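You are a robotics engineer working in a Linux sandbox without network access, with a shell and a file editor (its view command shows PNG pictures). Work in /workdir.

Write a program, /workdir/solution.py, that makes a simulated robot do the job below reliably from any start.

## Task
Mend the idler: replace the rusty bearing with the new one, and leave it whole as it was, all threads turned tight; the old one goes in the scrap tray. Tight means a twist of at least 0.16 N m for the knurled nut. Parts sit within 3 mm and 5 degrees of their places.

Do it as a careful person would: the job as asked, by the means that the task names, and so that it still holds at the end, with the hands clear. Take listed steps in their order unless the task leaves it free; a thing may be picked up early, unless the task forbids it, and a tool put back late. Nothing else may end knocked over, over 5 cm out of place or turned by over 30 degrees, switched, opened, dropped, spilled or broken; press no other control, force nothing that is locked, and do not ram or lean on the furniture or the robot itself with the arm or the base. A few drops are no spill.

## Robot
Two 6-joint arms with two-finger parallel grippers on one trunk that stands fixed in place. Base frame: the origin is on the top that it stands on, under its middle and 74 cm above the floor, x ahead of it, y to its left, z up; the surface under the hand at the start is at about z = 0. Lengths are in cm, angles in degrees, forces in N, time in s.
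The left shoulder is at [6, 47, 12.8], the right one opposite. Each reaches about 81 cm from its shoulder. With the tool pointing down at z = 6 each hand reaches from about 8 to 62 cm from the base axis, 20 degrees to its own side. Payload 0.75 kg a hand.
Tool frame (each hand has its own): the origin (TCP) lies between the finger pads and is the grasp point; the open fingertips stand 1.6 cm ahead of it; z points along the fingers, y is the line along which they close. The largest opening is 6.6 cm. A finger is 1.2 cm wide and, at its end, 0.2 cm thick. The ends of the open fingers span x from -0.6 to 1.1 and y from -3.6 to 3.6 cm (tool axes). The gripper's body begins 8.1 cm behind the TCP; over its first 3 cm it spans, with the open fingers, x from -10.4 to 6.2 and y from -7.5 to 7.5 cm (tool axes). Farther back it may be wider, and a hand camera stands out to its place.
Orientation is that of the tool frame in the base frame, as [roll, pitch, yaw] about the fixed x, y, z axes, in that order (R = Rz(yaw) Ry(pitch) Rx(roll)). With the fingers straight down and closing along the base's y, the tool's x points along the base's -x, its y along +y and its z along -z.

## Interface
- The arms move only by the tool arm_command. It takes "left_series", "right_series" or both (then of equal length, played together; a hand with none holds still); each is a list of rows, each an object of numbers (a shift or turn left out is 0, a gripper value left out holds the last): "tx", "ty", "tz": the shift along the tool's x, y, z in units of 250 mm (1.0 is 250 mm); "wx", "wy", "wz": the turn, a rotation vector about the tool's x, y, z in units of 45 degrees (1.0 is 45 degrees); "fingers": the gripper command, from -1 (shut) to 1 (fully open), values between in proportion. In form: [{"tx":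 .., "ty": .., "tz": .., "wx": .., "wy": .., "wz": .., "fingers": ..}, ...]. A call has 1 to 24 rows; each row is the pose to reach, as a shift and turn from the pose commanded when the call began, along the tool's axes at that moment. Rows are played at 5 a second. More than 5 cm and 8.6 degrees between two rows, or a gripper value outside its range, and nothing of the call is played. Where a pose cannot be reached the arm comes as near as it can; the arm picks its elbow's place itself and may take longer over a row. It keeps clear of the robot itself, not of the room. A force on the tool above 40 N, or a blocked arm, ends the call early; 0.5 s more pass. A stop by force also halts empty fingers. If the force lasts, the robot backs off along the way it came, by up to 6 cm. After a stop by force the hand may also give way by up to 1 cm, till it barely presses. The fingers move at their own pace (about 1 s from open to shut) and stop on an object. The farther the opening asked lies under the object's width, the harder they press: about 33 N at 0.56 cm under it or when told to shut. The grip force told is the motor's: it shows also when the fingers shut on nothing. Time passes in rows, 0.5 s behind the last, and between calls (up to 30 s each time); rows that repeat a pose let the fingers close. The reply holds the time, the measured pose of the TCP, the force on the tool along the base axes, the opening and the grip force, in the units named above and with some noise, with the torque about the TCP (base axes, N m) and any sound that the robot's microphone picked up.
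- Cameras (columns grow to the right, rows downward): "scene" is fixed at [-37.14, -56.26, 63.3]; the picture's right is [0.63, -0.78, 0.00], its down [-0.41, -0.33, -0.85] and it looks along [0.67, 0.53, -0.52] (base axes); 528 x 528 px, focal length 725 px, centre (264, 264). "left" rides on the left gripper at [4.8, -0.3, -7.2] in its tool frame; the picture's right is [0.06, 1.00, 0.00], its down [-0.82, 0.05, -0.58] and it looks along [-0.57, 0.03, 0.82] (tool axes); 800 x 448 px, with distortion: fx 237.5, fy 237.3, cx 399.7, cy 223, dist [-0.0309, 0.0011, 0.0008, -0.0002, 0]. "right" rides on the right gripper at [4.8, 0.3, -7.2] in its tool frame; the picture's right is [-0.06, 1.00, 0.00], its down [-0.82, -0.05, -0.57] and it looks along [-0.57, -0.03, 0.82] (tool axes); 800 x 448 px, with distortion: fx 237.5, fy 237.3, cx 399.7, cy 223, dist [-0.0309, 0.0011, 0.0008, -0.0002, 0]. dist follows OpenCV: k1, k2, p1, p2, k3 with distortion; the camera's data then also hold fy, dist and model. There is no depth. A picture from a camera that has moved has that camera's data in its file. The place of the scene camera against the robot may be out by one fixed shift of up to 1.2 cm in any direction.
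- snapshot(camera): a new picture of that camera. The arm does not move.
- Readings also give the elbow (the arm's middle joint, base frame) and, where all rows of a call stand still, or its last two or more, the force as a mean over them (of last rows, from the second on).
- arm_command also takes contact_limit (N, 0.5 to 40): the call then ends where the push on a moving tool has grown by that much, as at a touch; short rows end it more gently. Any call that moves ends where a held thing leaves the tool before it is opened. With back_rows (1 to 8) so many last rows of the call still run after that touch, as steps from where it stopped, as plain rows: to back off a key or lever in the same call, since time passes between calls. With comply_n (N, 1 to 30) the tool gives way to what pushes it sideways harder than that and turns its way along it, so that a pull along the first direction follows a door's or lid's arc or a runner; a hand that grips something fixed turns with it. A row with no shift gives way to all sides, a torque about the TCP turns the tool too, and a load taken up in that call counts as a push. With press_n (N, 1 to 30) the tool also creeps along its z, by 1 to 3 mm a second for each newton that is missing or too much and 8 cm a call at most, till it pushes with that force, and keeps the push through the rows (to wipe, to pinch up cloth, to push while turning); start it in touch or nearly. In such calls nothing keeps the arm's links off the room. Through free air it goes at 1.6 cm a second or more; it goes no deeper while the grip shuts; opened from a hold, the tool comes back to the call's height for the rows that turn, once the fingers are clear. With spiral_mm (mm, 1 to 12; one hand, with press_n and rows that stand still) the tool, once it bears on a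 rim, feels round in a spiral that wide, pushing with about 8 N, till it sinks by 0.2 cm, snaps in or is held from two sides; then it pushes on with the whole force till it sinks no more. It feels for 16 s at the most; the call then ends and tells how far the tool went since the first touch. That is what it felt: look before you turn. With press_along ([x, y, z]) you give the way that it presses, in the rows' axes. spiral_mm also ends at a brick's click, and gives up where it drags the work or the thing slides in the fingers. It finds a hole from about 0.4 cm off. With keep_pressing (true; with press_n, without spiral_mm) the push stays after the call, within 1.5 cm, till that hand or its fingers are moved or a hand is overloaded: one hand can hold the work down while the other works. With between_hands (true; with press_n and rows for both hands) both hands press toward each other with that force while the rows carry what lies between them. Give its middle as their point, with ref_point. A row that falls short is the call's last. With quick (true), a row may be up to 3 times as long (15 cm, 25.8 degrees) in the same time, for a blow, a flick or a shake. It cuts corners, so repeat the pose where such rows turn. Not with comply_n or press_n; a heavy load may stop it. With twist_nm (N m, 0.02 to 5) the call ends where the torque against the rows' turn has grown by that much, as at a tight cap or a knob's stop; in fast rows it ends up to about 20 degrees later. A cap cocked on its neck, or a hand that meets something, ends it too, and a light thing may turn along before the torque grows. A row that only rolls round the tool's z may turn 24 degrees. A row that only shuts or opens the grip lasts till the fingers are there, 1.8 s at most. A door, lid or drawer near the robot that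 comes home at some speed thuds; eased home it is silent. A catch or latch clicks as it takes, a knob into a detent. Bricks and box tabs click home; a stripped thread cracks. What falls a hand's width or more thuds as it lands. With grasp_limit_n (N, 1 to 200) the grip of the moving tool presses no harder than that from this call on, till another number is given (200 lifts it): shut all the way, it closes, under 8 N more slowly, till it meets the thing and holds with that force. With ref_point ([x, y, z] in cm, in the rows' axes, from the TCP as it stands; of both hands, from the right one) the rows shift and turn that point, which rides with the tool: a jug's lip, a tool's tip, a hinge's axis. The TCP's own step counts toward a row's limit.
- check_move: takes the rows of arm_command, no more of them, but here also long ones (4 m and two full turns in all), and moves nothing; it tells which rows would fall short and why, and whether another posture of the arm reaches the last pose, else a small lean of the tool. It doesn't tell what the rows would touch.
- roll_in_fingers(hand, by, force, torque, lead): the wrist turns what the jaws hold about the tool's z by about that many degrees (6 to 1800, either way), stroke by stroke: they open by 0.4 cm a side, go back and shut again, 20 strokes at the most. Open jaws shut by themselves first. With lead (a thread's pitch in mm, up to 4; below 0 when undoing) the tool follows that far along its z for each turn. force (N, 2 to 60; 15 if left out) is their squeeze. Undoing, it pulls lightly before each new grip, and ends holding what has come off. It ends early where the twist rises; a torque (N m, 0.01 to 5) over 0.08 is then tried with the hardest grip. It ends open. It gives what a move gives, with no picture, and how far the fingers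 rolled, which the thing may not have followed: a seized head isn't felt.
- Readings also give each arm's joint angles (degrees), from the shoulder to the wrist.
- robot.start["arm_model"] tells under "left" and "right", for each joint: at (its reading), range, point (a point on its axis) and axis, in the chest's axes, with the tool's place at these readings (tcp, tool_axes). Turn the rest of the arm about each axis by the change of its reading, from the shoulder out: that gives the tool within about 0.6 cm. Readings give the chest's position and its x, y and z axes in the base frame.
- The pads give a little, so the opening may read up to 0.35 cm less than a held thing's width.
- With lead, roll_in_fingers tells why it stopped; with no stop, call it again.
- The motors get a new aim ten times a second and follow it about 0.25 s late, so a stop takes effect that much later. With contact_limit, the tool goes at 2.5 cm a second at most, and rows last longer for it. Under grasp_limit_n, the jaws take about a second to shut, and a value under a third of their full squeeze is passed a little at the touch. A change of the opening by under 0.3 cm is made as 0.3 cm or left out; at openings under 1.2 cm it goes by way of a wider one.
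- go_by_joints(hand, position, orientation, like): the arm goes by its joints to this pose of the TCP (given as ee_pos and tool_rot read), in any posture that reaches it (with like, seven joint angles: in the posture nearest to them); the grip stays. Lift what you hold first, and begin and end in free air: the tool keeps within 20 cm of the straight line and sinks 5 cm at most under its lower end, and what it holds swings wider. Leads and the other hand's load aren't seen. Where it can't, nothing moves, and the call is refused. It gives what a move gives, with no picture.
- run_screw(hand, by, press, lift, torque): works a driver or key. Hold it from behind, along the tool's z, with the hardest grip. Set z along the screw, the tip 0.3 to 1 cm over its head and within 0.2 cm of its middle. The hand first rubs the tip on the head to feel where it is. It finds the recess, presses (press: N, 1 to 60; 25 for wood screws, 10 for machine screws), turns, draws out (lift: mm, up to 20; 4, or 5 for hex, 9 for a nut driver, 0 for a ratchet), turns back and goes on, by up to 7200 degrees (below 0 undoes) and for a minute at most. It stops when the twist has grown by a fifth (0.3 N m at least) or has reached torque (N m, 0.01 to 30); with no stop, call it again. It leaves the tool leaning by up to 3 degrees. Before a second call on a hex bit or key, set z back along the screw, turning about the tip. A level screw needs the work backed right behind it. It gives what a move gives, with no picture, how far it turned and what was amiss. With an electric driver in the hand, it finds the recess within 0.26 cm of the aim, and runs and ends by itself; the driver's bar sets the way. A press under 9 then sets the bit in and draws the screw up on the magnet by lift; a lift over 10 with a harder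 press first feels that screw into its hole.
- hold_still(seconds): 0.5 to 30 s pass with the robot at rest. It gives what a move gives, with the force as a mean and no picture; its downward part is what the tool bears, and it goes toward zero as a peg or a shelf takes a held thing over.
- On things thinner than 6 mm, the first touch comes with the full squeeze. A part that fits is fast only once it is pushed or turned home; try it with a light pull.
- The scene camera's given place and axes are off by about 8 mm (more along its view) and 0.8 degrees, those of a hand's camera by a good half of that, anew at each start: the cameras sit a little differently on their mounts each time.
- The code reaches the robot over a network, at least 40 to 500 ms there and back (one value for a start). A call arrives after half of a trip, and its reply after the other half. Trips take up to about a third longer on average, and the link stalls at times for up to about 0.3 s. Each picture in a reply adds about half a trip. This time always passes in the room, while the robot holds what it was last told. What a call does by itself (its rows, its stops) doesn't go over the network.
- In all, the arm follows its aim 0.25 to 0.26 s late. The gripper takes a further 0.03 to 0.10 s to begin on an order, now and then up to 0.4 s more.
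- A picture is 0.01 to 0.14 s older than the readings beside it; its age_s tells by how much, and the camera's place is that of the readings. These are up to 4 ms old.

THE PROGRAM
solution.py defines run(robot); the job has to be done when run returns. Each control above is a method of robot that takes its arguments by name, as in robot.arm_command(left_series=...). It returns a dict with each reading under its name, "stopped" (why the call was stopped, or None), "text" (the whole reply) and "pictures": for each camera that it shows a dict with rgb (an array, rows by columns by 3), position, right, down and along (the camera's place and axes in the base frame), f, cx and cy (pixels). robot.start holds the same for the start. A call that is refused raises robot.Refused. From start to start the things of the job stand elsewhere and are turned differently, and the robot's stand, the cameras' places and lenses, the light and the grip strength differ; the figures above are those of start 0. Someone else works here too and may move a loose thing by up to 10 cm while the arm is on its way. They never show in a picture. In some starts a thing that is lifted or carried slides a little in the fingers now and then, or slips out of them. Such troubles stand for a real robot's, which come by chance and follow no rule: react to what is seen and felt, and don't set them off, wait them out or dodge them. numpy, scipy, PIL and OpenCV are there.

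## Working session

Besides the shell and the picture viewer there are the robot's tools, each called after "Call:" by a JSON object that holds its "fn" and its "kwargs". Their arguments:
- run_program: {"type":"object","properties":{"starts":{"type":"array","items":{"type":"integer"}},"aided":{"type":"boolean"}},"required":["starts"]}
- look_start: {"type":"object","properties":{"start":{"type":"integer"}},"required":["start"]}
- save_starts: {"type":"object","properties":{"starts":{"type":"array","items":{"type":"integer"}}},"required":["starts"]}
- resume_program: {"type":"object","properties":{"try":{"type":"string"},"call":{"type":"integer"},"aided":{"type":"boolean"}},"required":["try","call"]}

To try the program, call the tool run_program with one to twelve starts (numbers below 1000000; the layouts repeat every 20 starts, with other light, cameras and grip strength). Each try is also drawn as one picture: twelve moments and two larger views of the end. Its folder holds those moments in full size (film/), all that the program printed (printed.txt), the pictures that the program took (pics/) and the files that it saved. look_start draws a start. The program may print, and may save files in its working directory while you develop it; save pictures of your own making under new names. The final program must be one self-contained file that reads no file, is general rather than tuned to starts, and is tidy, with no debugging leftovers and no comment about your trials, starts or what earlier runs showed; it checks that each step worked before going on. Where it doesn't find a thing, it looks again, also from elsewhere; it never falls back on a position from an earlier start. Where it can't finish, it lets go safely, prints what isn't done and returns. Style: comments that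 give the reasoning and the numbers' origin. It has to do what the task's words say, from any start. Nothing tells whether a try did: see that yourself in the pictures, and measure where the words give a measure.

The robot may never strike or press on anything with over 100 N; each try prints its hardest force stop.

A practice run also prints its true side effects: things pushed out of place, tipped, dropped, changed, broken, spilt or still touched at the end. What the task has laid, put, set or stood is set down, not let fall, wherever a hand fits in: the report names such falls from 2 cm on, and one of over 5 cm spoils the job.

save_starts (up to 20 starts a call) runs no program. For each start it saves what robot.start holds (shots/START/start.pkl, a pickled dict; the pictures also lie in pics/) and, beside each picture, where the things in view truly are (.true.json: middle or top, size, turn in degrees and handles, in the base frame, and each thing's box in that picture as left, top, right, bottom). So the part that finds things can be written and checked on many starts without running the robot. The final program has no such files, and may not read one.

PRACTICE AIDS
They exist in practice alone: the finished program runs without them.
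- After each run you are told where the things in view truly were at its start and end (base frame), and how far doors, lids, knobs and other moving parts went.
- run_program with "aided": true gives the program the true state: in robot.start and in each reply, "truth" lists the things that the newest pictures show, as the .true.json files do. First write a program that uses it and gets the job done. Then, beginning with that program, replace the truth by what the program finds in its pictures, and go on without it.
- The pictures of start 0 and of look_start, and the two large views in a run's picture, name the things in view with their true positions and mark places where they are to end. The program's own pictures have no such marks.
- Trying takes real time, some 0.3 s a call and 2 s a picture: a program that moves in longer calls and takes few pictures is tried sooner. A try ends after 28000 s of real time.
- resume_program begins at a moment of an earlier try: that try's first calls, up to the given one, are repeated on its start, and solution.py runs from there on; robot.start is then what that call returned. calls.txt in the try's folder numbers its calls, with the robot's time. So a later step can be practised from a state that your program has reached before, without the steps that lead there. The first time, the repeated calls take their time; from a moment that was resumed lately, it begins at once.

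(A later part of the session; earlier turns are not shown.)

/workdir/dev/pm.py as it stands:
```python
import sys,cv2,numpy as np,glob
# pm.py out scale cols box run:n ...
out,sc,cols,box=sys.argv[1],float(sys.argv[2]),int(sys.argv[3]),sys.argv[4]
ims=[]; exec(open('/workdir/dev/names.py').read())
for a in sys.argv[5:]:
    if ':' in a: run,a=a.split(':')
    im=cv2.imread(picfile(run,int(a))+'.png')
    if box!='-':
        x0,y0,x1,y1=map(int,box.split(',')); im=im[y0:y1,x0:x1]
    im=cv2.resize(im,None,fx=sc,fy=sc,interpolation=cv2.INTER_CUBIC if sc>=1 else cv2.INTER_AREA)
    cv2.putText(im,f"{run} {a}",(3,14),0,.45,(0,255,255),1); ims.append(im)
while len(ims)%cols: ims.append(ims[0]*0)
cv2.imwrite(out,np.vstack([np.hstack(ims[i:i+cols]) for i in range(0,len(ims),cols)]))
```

View /workdir/runs/071_start1024/film.png

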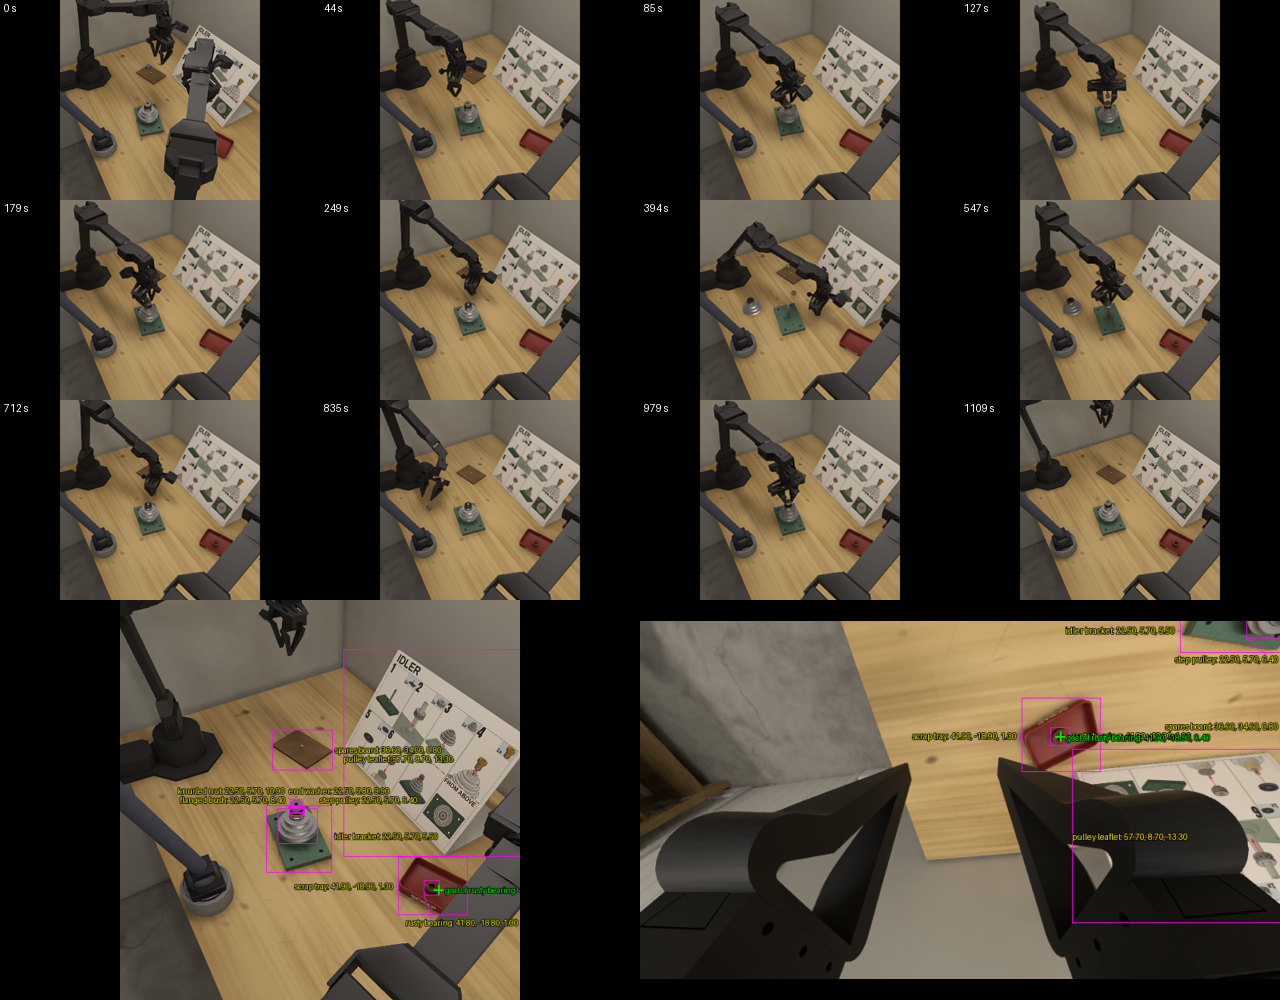

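View /workdir/runs/071_start1026/film.png

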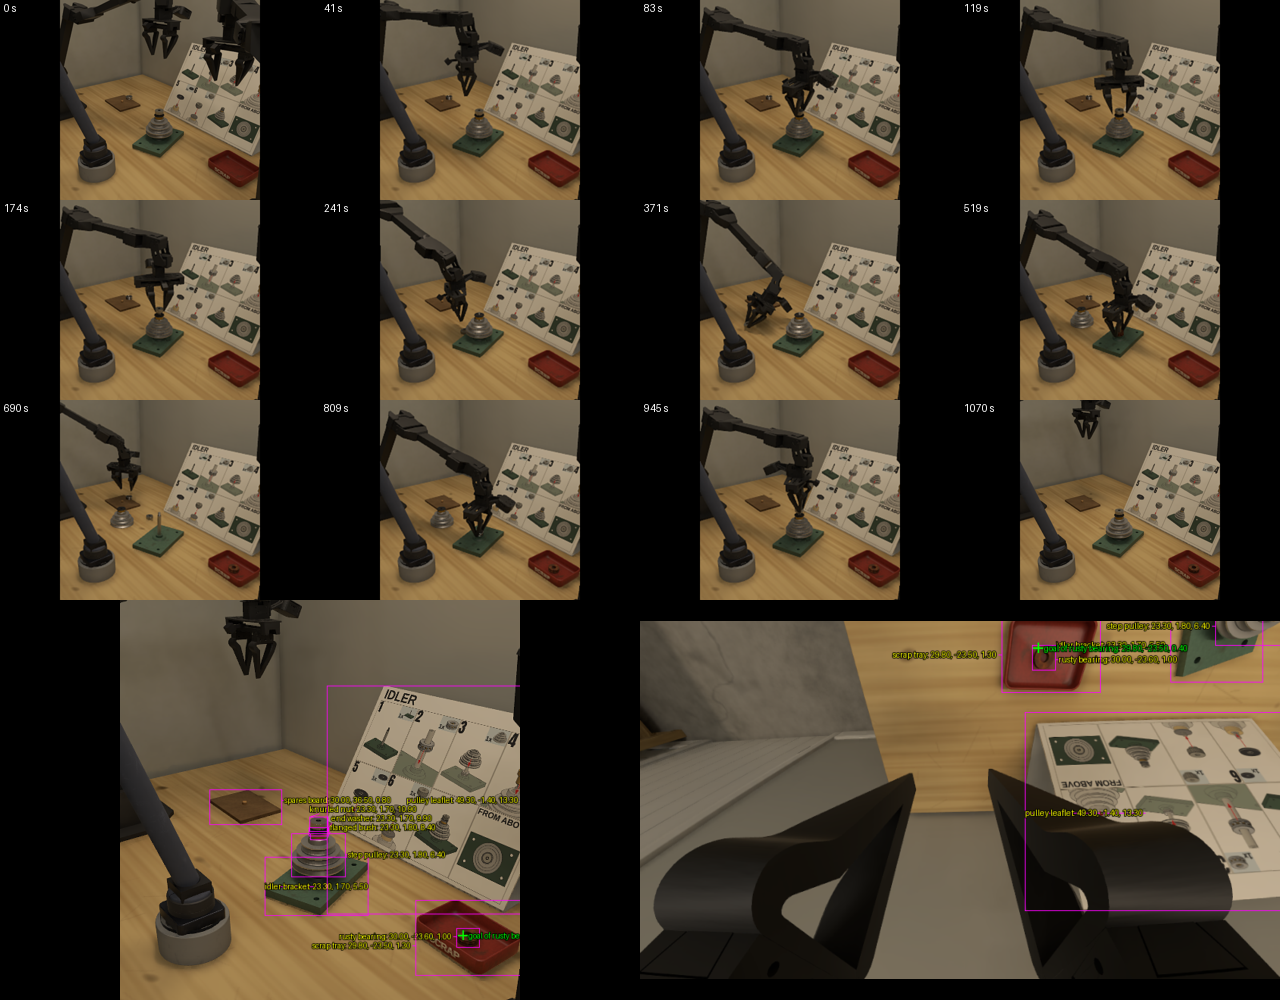

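```bash
cd /workdir && cat dev/names.py; echo; awk '$4=="snapshot" && $2>660 && $2<860 {printf "%s(%d) ", $1,$2}' runs/071_start1024/calls.txt; echo; echo; awk '$4=="snapshot" && $2>195 && $2<420 {printf "%s(%d) ", $1,$2}' runs/071_start1026/calls.txt; echo; for r in runs/071_*; do echo -n "$r "; awk '{printf "%s", ($4=="snapshot"?"S":"a")}' $r/calls.txt | sed -E 's/a{6,}/_/g; s/a+/./g' ; echo; done
```

```text
import glob,os
def picfile(run,n):
    d=f'/workdir/runs/{run}'
    fs=sorted((f for f in glob.glob(d+'/pics/*.png') if not os.path.basename(f).startswith('000')),key=lambda f:int(os.path.basename(f).split('_')[0]))
    ns=[int(l.split()[0]) for l in open(d+'/calls.txt') if 'snapshot' in l]
    return dict(zip(ns[::-1],fs[::-1]))[n][:-4]

404(661) 406(663) 408(665) 410(667) 412(669) 414(671) 416(673) 418(675) 420(677) 424(682) 425(683) 428(688) 430(693) 433(699) 436(705) 438(708) 441(712) 444(716) 445(716) 451(727) 452(727) 454(730) 459(736) 461(741) 464(747) 467(754) 469(756) 471(759) 474(763) 476(768) 489(784) 492(788) 494(791) 502(801) 505(805) 508(814) 521(830) 530(847) 532(849) 534(852) 536(857) 

120(221) 121(221) 123(223) 128(228) 130(233) 132(239) 135(244) 137(246) 148(260) 159(271) 162(275) 164(279) 178(295) 181(301) 183(303) 185(305) 188(309) 191(318) 204(333) 209(350) 211(352) 214(356) 217(360) 220(368) 233(383) 236(390) 238(395) 241(401) 244(406) 247(410) 250(414) 253(418) 
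runs/071_start1024 .S.S.S.S.S.S.S.S.S.S.S.S.S.S.S_S_S_S_S_S_S_S.S_S_S.S.S.S.S.S.S.S.S.S.S.S.S.S.S.S.S.S_S.S.S.S.S.S.S.S.S.S.S.S.S.S.S.S_S.S.S.S.S.S.S.S.S_S.S.S.S.S.S.S.S.SS.S.S.S.S.S.S_S_S.S.S.S.S.S.S_S.S.S.S.S.S.S.SS.S.S.S.S.S_S.S.S.S.S.S.S.S.S.S.SS.S.S.S.S.S.S.SS.SS.S.S.S.S.S.S.S.S.S_S.S.S_S.S.S_S_S.S.S.S.S.S.S.S.S_S.S.S.S.S.S.S.SS.S.S_S.S_S_S_S_S_S_S_S.
runs/071_start1025 .S.S.S.S.S.S.S.S.S.S.S.S.S.S.S_S_S_S_S_S_S_S_S_S_S_S.S.S.S_S.S.S.S.S.S.S.S.S.S.S.S.S.S_S.S.S.S_S.S.S.S.S.S.S.S.S.S.S.S.S.S.S.S_S.S.S.S.S.S.S.S.S_S.S.S.S.S.S.S.S.SS.S.S.S.S_S.S.S.S.S.S.S.S.S.S.S.S.S.S_S.S.S.S.S.S.S.S.S.SS.S.S.S.S.S_S.S.S.S.S.S.S.S.S.S.SS.S.S.S.S.S.S.SS.S.S.S_S.S_S_S.S_S_S_S_S.
runs/071_start1026 .S.S.S.S.S.S.S.S.S.S.S.S.S.S.S_S_S_S_S_S_S_S.S_SS.S.S.S.S.S.S_S_S.S.S_S.S.S.S.S.S_S.S.S.S.S.S_S.S.S.S.S.S.S.S.S_S.S.S.S_S.S.S.S.S.S.S.S.S.S.S.S.S.S.S.S.S_S.S.S.S_S.S.S.S.S.S.S.S.S.S.S.S.S.S_S_S.S.S.S.S.S.S.S_S.S.S.S.S.S.S.S.SS.S.S.S.S_S_S.S.S.S.S.S.S.S.S_S.S.S.S.S.S.S_S.SS.S.S.S_S_S.S.S.S.S.S.S.S.S.S.S.SS.S.S.S.S.S.S.SS.S.S.S_S.S_S_S_S_S_S_S_S.
runs/071_start1027 .S.S.S.S.S.S.S.S.S.S.S.S.S.S.S.S.S.S_S_S_S_S.S_S.S_S_S.S.S.S.S.S.S.S.S.S.S.S.S.S_S.S.S.S.S.S.S.S.S.S.S.S.S.S.S.S_S.S.S.S.S.S.S.S.S_S.S.S.S.S.S.S.S.SS.S_S.S.S.S.S.S.S.SS.S.S.S_S.S.S.S.S.S.S.S.S.S.S.S_S.S.S.S.S.S.S.S.SS.S.S.S.S.S.S.S.S.S.S.S.S.S.S.S.SS.S.S.S.S.S.S.SS.S.S_S.S_S_S_S_S_S.S_S.
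runs/071_start1028 .S.S.S.S.S.S.S.S.S.S.S.S.S.S.S_S_S_S_S_S_S_S.S_S_S.S.S.S.S.S.S.S.S.S.S.S.S.S.S_S.S.S.S.S.S.S.S.S.S.S.S.S.S.S.S.S.S.S.S_S.S.S.S.S.S_S.S.S_S.S.S.S.S.S.S.S.SS.S.S.S.S.S_S.S.S.S.S.S.S.S.S_S.S.S.S.S.S.S.S.SS.S.S.S.S.S.S.S.S.S.S.S.S.S.S.S.SS.S.S.S.S.S.S.SS.S.S_S.S_S_S_S_S_S_S_S.
runs/071_start1029 .S.S.S.S.S.S.S.S.S.S.S.S.S.S.S_S_S_S.S_S_S_S.S_S_S.S.S.S.S.S.S.S.S.S.S.S.S.S.S.S.S_S.S.S.S.S.S.S.S.S.S.S.S.S.S.S_S.S.S.S.S.S.S.S.S_S.S.S.S.S.S.S.S.S.SS.S_S.S.S.S.S.S.S.SS.S.S.S_S.S.S.S.S.S.S.S.S_S.S.S.S.S.S.S.S.SS.S.S.S_S.S.S.S.S.S.S.S.S.S.SS.S.S.S.S.S.S.SS.S.S.S_S.S_S_S.S_S_S.S_S.
runs/071_start1030 .S.S.S.S.S.S.S.S.S.S.S.S.S.S.S_S_S_S_S_S_S_S.S_S_S.S.S.S.S.S.S.S.S.S.S.S.S.S.S.S.S.S.S.S_S.S.S.S.S.S.S.S.S.S.S.S.S.S.S.S.S_S.S.S.S.S.S.S_S.S.S_S.S.S.S.S.S.S.S.SS.S_S.S.S.S.S.S.S.SS.S.S.S.S_S.S.S.S.S.S.S.S_S.S.S.S.S.S.S.S.SS.S.S.S.S_S.S.S.S.S.S.S.SS.S.S.S.S.S.S.SS.S.S.S_S.S_S_S_S_S_S_S_S.
runs/071_start1031 .S.S.S.S.S.S.S.S.S.S.S.S.S.S.S_S_S_S_S_S_S_S.S_S_S.S.S.S.S.S.S.S.S.S.S.S.S.S.S.S.S.S.S_S.S.S.S.S.S.S.S.S.S.S.S.S.S.S.S.S.S.S.S_S.S.S.S.S.S.S.S.S_S.S.S.S.S.S.S.S.SS.S.S.S.S.S.S.S.S.S.S.S_S.S.S.S.S.S.S.SS.SS.S.S.S.S.S.S.S.S.S.S.SS.S.S.S_S.S_S.S.S.S.S.S.S.S.S.SS.S.S.S.S.S.S.SS.S.S_S_S.S_S_S_S_S_S_S_S.
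runs/071_start1032 .S.S.S.S.S.S.S.S.S.S.S.S.S.S.S_S_S_S.S_S.S_S.S_S_S.S.S.S.S.S.S.S.S.S.S.S.S.S.S.S.S.S.S_S.S.S.S_S.S.S.S.S.S.S.S.S.S_S.S.S.S.S.S.S.S.S_S.S.S.S.S.S.S.S.SS.S.S.S.S.S.S.S.S.S.S.S_S.S.S.S.S.S.S.S.SS.S.S.S.S.S_S.S.S.S.S.S.S.S.SS.S.S.S.S.S.S.SS.S.S_S.S_S_S_S_S_S_S_S.
runs/071_start1033 .S.S.S.S.S.S.S.S.S.S.S.S.S.S.S_S_S_S_S_S_S_S.S_S_S.S.S.S.S.S.S.S.S.S.S.S.S.S.S.S.S_S.S.S.S.S.S.S.S.S.S.S.S.S.S_S.S.S.S.S.S_S.S.S.S_S.S.S.S.S.S.S.S.SS.S.S.S_S.S.S.S.S.S.S.S.S_S.S.S.S.S.S.S.S.SS.S.S.S.S_S_S.S.S.S.S.S.S.S.S.SS.S.S.S.S.S.S.SS.S.S_S.S_S_S_S_S_S_S_S.
runs/071_start1034 .S.S.S.S.S.S.S.S.S.S.S.S.S.S.S.S.S_S_S_S_S_S.S_S_S.S.S.S.S.S.S.S.S.S.S.S.S.S_S.S.S.S.S.S.S.S.S.S.S.S.S.S.S.S_S.S.S.S.S.S_S.S.S_S.S.S.S.S.S.S.S.SS.S.S.S.S_S.S_S.S.S.S.S.S.S.S.S_S.S.S.S.S.S.S.S.SS.S.S.S_S.S.S.S.S.S.S.S.S.SS.S.S.S.S.S.S.SS.S.S.S_S.S.S_S_S_S_S_S_S.
runs/071_start1035 .S.S.S.S.S.S.S.S.S.S.S.S.S.S.S_S.S_S_S_S_S_S.S_S_S.S.S.S_S.S.S.S.S.S.S.S.S.S.S.S.S.S.S_S.S.S.S.S.S.S.S.S.S.S.S.S.S_S.S.S.S.S.S.S.S.S.S_S.S.S.S.S.S.S.S.SS.S.S.S.S_S.S.S.S.S.S.S.S_S.S.S.S.S.S.S.S.SS.S.S.S.S_S.S.S.S.S.S.S.S.S.SS.S.S.S.S.S.S.SS.S.S.S_S.S_S_S_S_S_S_S.S.S_S.
```

```bash
cd /workdir && python3 dev/pm.py tmp/m71a.png 0.62 5 200,0,620,330 071_start1024:433 441 444 445 451 452 454 459 461 464 467 471 476 489 492 502 505 508 521 530 && python3 dev/pm.py tmp/m71b.png 0.62 5 200,0,620,330 071_start1026:120 121 123 128 130 132 135 137 148 159 162 164 178 181 185 191 204 209 220 233
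```

```text
(no output)
```

View /workdir/tmp/m71a.png

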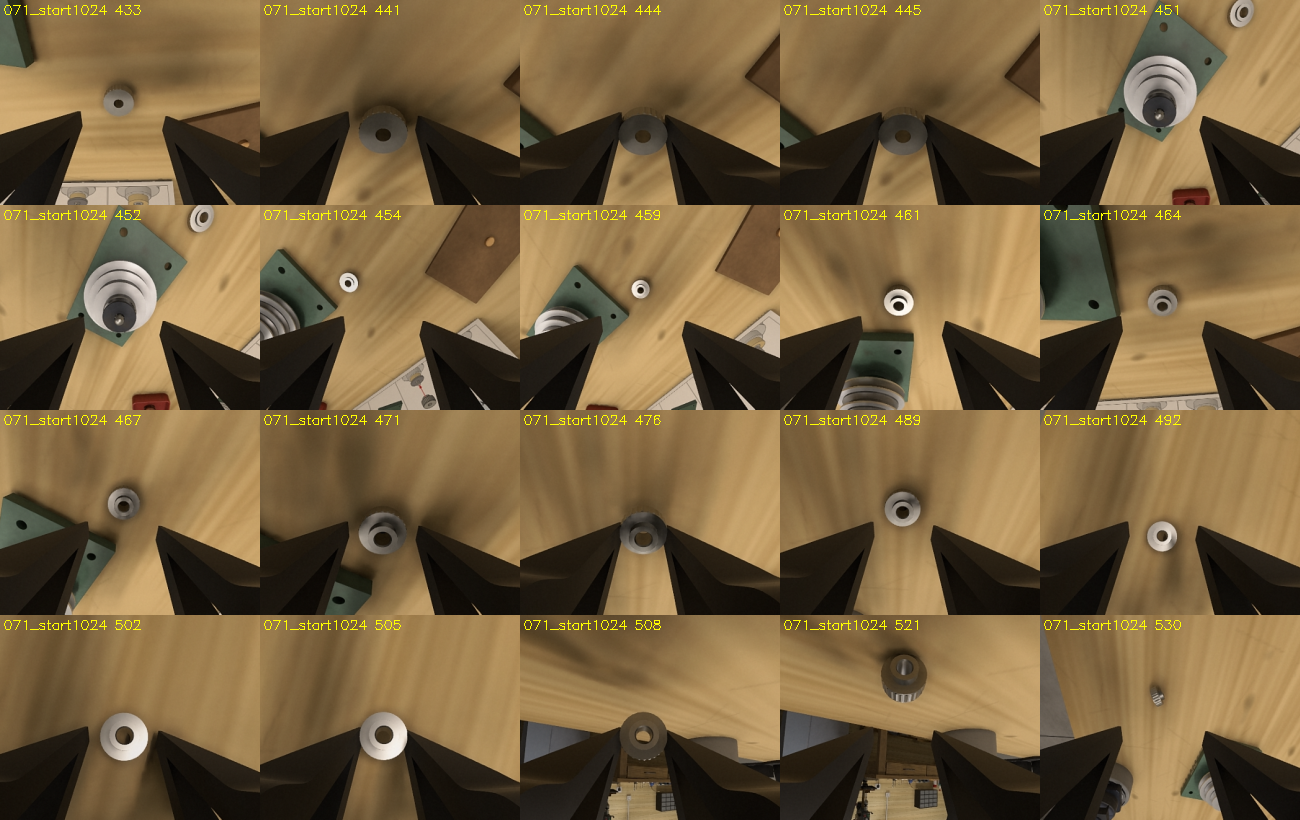

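View /workdir/tmp/m71b.png

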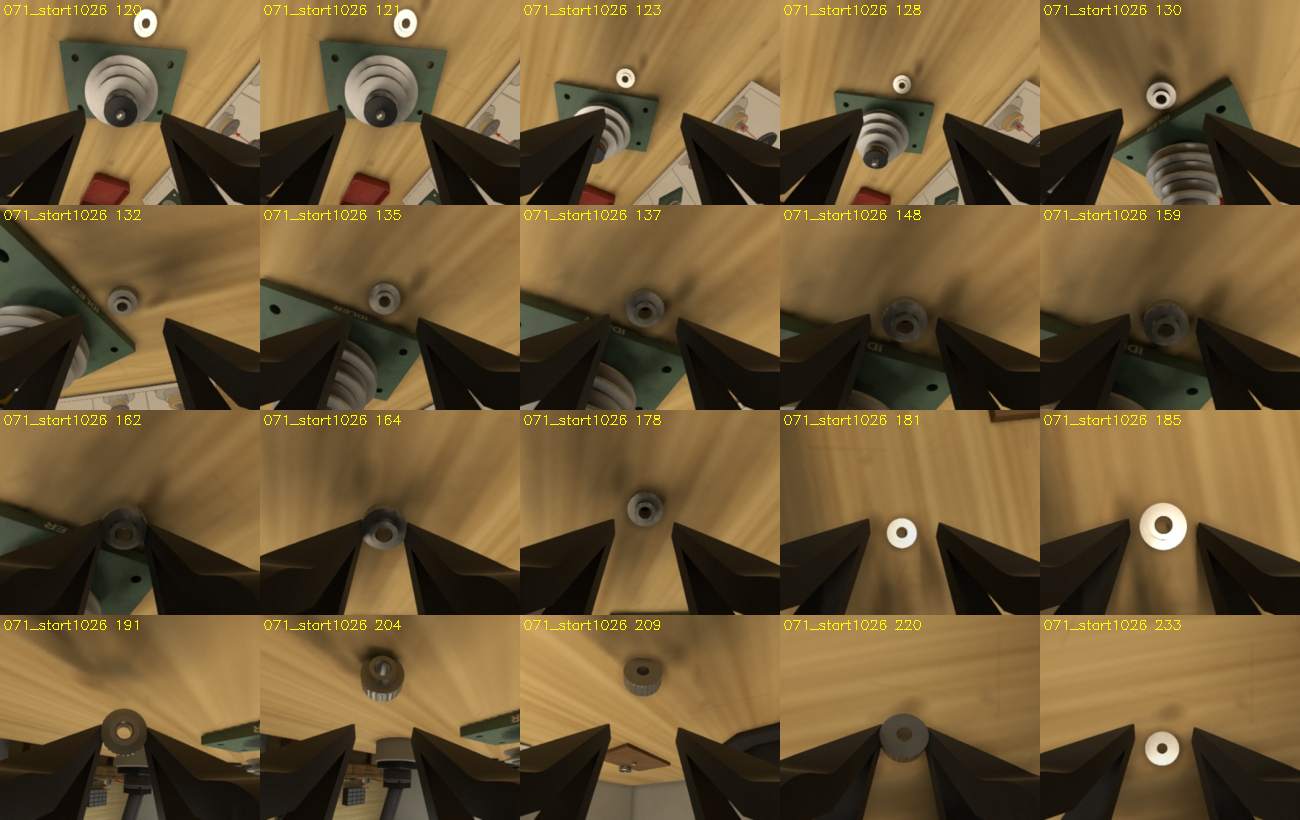

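```bash
cd /workdir && python3 - <<'E'
import glob
for r in sorted(glob.glob('runs/069_*')+glob.glob('runs/071_*')):
    L=[l.split() for l in open(r+'/calls.txt')]
    ss=[int(a[0]) for a,b in zip(L,L[1:]) if a[3]=='snapshot' and b[3]=='snapshot']
    print(r,len(L),ss)
L=[l.split() for l in open('runs/071_start1031/calls.txt')]
print([int(a[0]) for a in L if a[3]=='snapshot' and 370<int(a[0])<470])
L=[l.split() for l in open('runs/071_start1026/calls.txt')]
print([' '.join(a) for a in L if 100<int(a[0])<122])
E
```

```text
runs/069_start1012 490 [286, 345, 381, 400]
runs/069_start1013 543 [319, 387, 424, 445]
runs/069_start1014 484 [282, 346, 390, 409]
runs/069_start1015 499 [281, 347, 388, 407]
runs/069_start1016 565 [323, 394, 448, 469]
runs/069_start1017 573 [299, 337, 422, 461, 479]
runs/069_start1018 672 [306, 395, 432, 514, 564, 584]
runs/069_start1019 558 [308, 379, 434, 457]
runs/069_start1020 511 [296, 367, 409, 428]
runs/069_start1021 538 [323, 391, 429, 447]
runs/069_start1022 637 [311, 466, 512, 535]
runs/069_start1023 502 [290, 353, 396, 417]
runs/071_start1024 673 [296, 381, 424, 444, 451, 584]
runs/071_start1025 579 [328, 415, 463, 483]
runs/071_start1026 681 [120, 442, 528, 579, 597]
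runs/071_start1027 518 [278, 312, 378, 419, 437]
runs/071_start1028 504 [300, 370, 407, 426]
runs/071_start1029 525 [281, 314, 376, 415, 434]
runs/071_start1030 551 [308, 341, 404, 441, 461]
runs/071_start1031 576 [315, 369, 376, 410, 461, 479]
runs/071_start1032 507 [294, 348, 392, 414]
runs/071_start1033 514 [299, 360, 408, 427]
runs/071_start1034 503 [288, 367, 404, 423]
runs/071_start1035 536 [305, 373, 414, 433]
[376, 377, 379, 384, 386, 389, 391, 394, 399, 402, 404, 407, 410, 411, 414, 416, 418, 428, 431, 441, 443, 445, 447, 449, 451, 453, 455, 457, 461, 462, 465, 467, 469]
['101 186.6 s arm_command', '102 189.0 s arm_command', '103 193.2 s arm_command', '104 193.2 s snapshot', '105 194.5 s arm_command', '106 196.5 s arm_command', '107 197.4 s arm_command', '108 201.4 s arm_command', '109 202.6 s arm_command', '110 203.6 s arm_command', '111 204.9 s arm_command', '112 205.9 s arm_command', '113 207.3 s arm_command', '114 208.5 s arm_command', '115 212.4 s arm_command', '116 213.4 s arm_command', '117 215.2 s arm_command', '118 217.3 s arm_command', '119 221.3 s arm_command', '120 221.4 s snapshot', '121 221.5 s snapshot']
```

```bash
cd /workdir && python3 dev/pm.py tmp/m71c.png 0.62 5 200,0,620,330 071_start1031:369 370 376 379 384 386 389 394 410 414
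```

```text
(no output)
```

View /workdir/tmp/m71c.png

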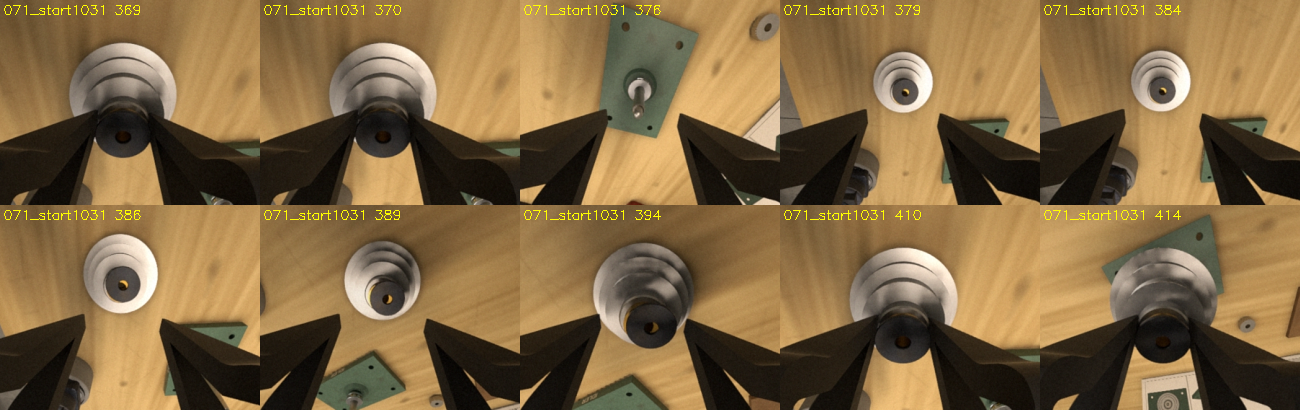

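```bash
cd /workdir && cmp solution.py runs/071_start1035/solution.py && cmp solution.py runs/069_start1012/solution.py && echo "same file as in both batches" && python3 -m py_compile solution.py && grep -nE "open\(|truth|imwrite|pickle|print\(" solution.py
```

```text
same file as in both batches
1811:        print(f'The {arm.side} hand is not clear.')
1821:            print(f'Stopped: {trouble}. Not done: {", ".join(name for name, _ in steps[k:])}.')
1825:    print('The idler has its new bearing, the nut is tight and the rusty bearing is in the scrap tray.')
```

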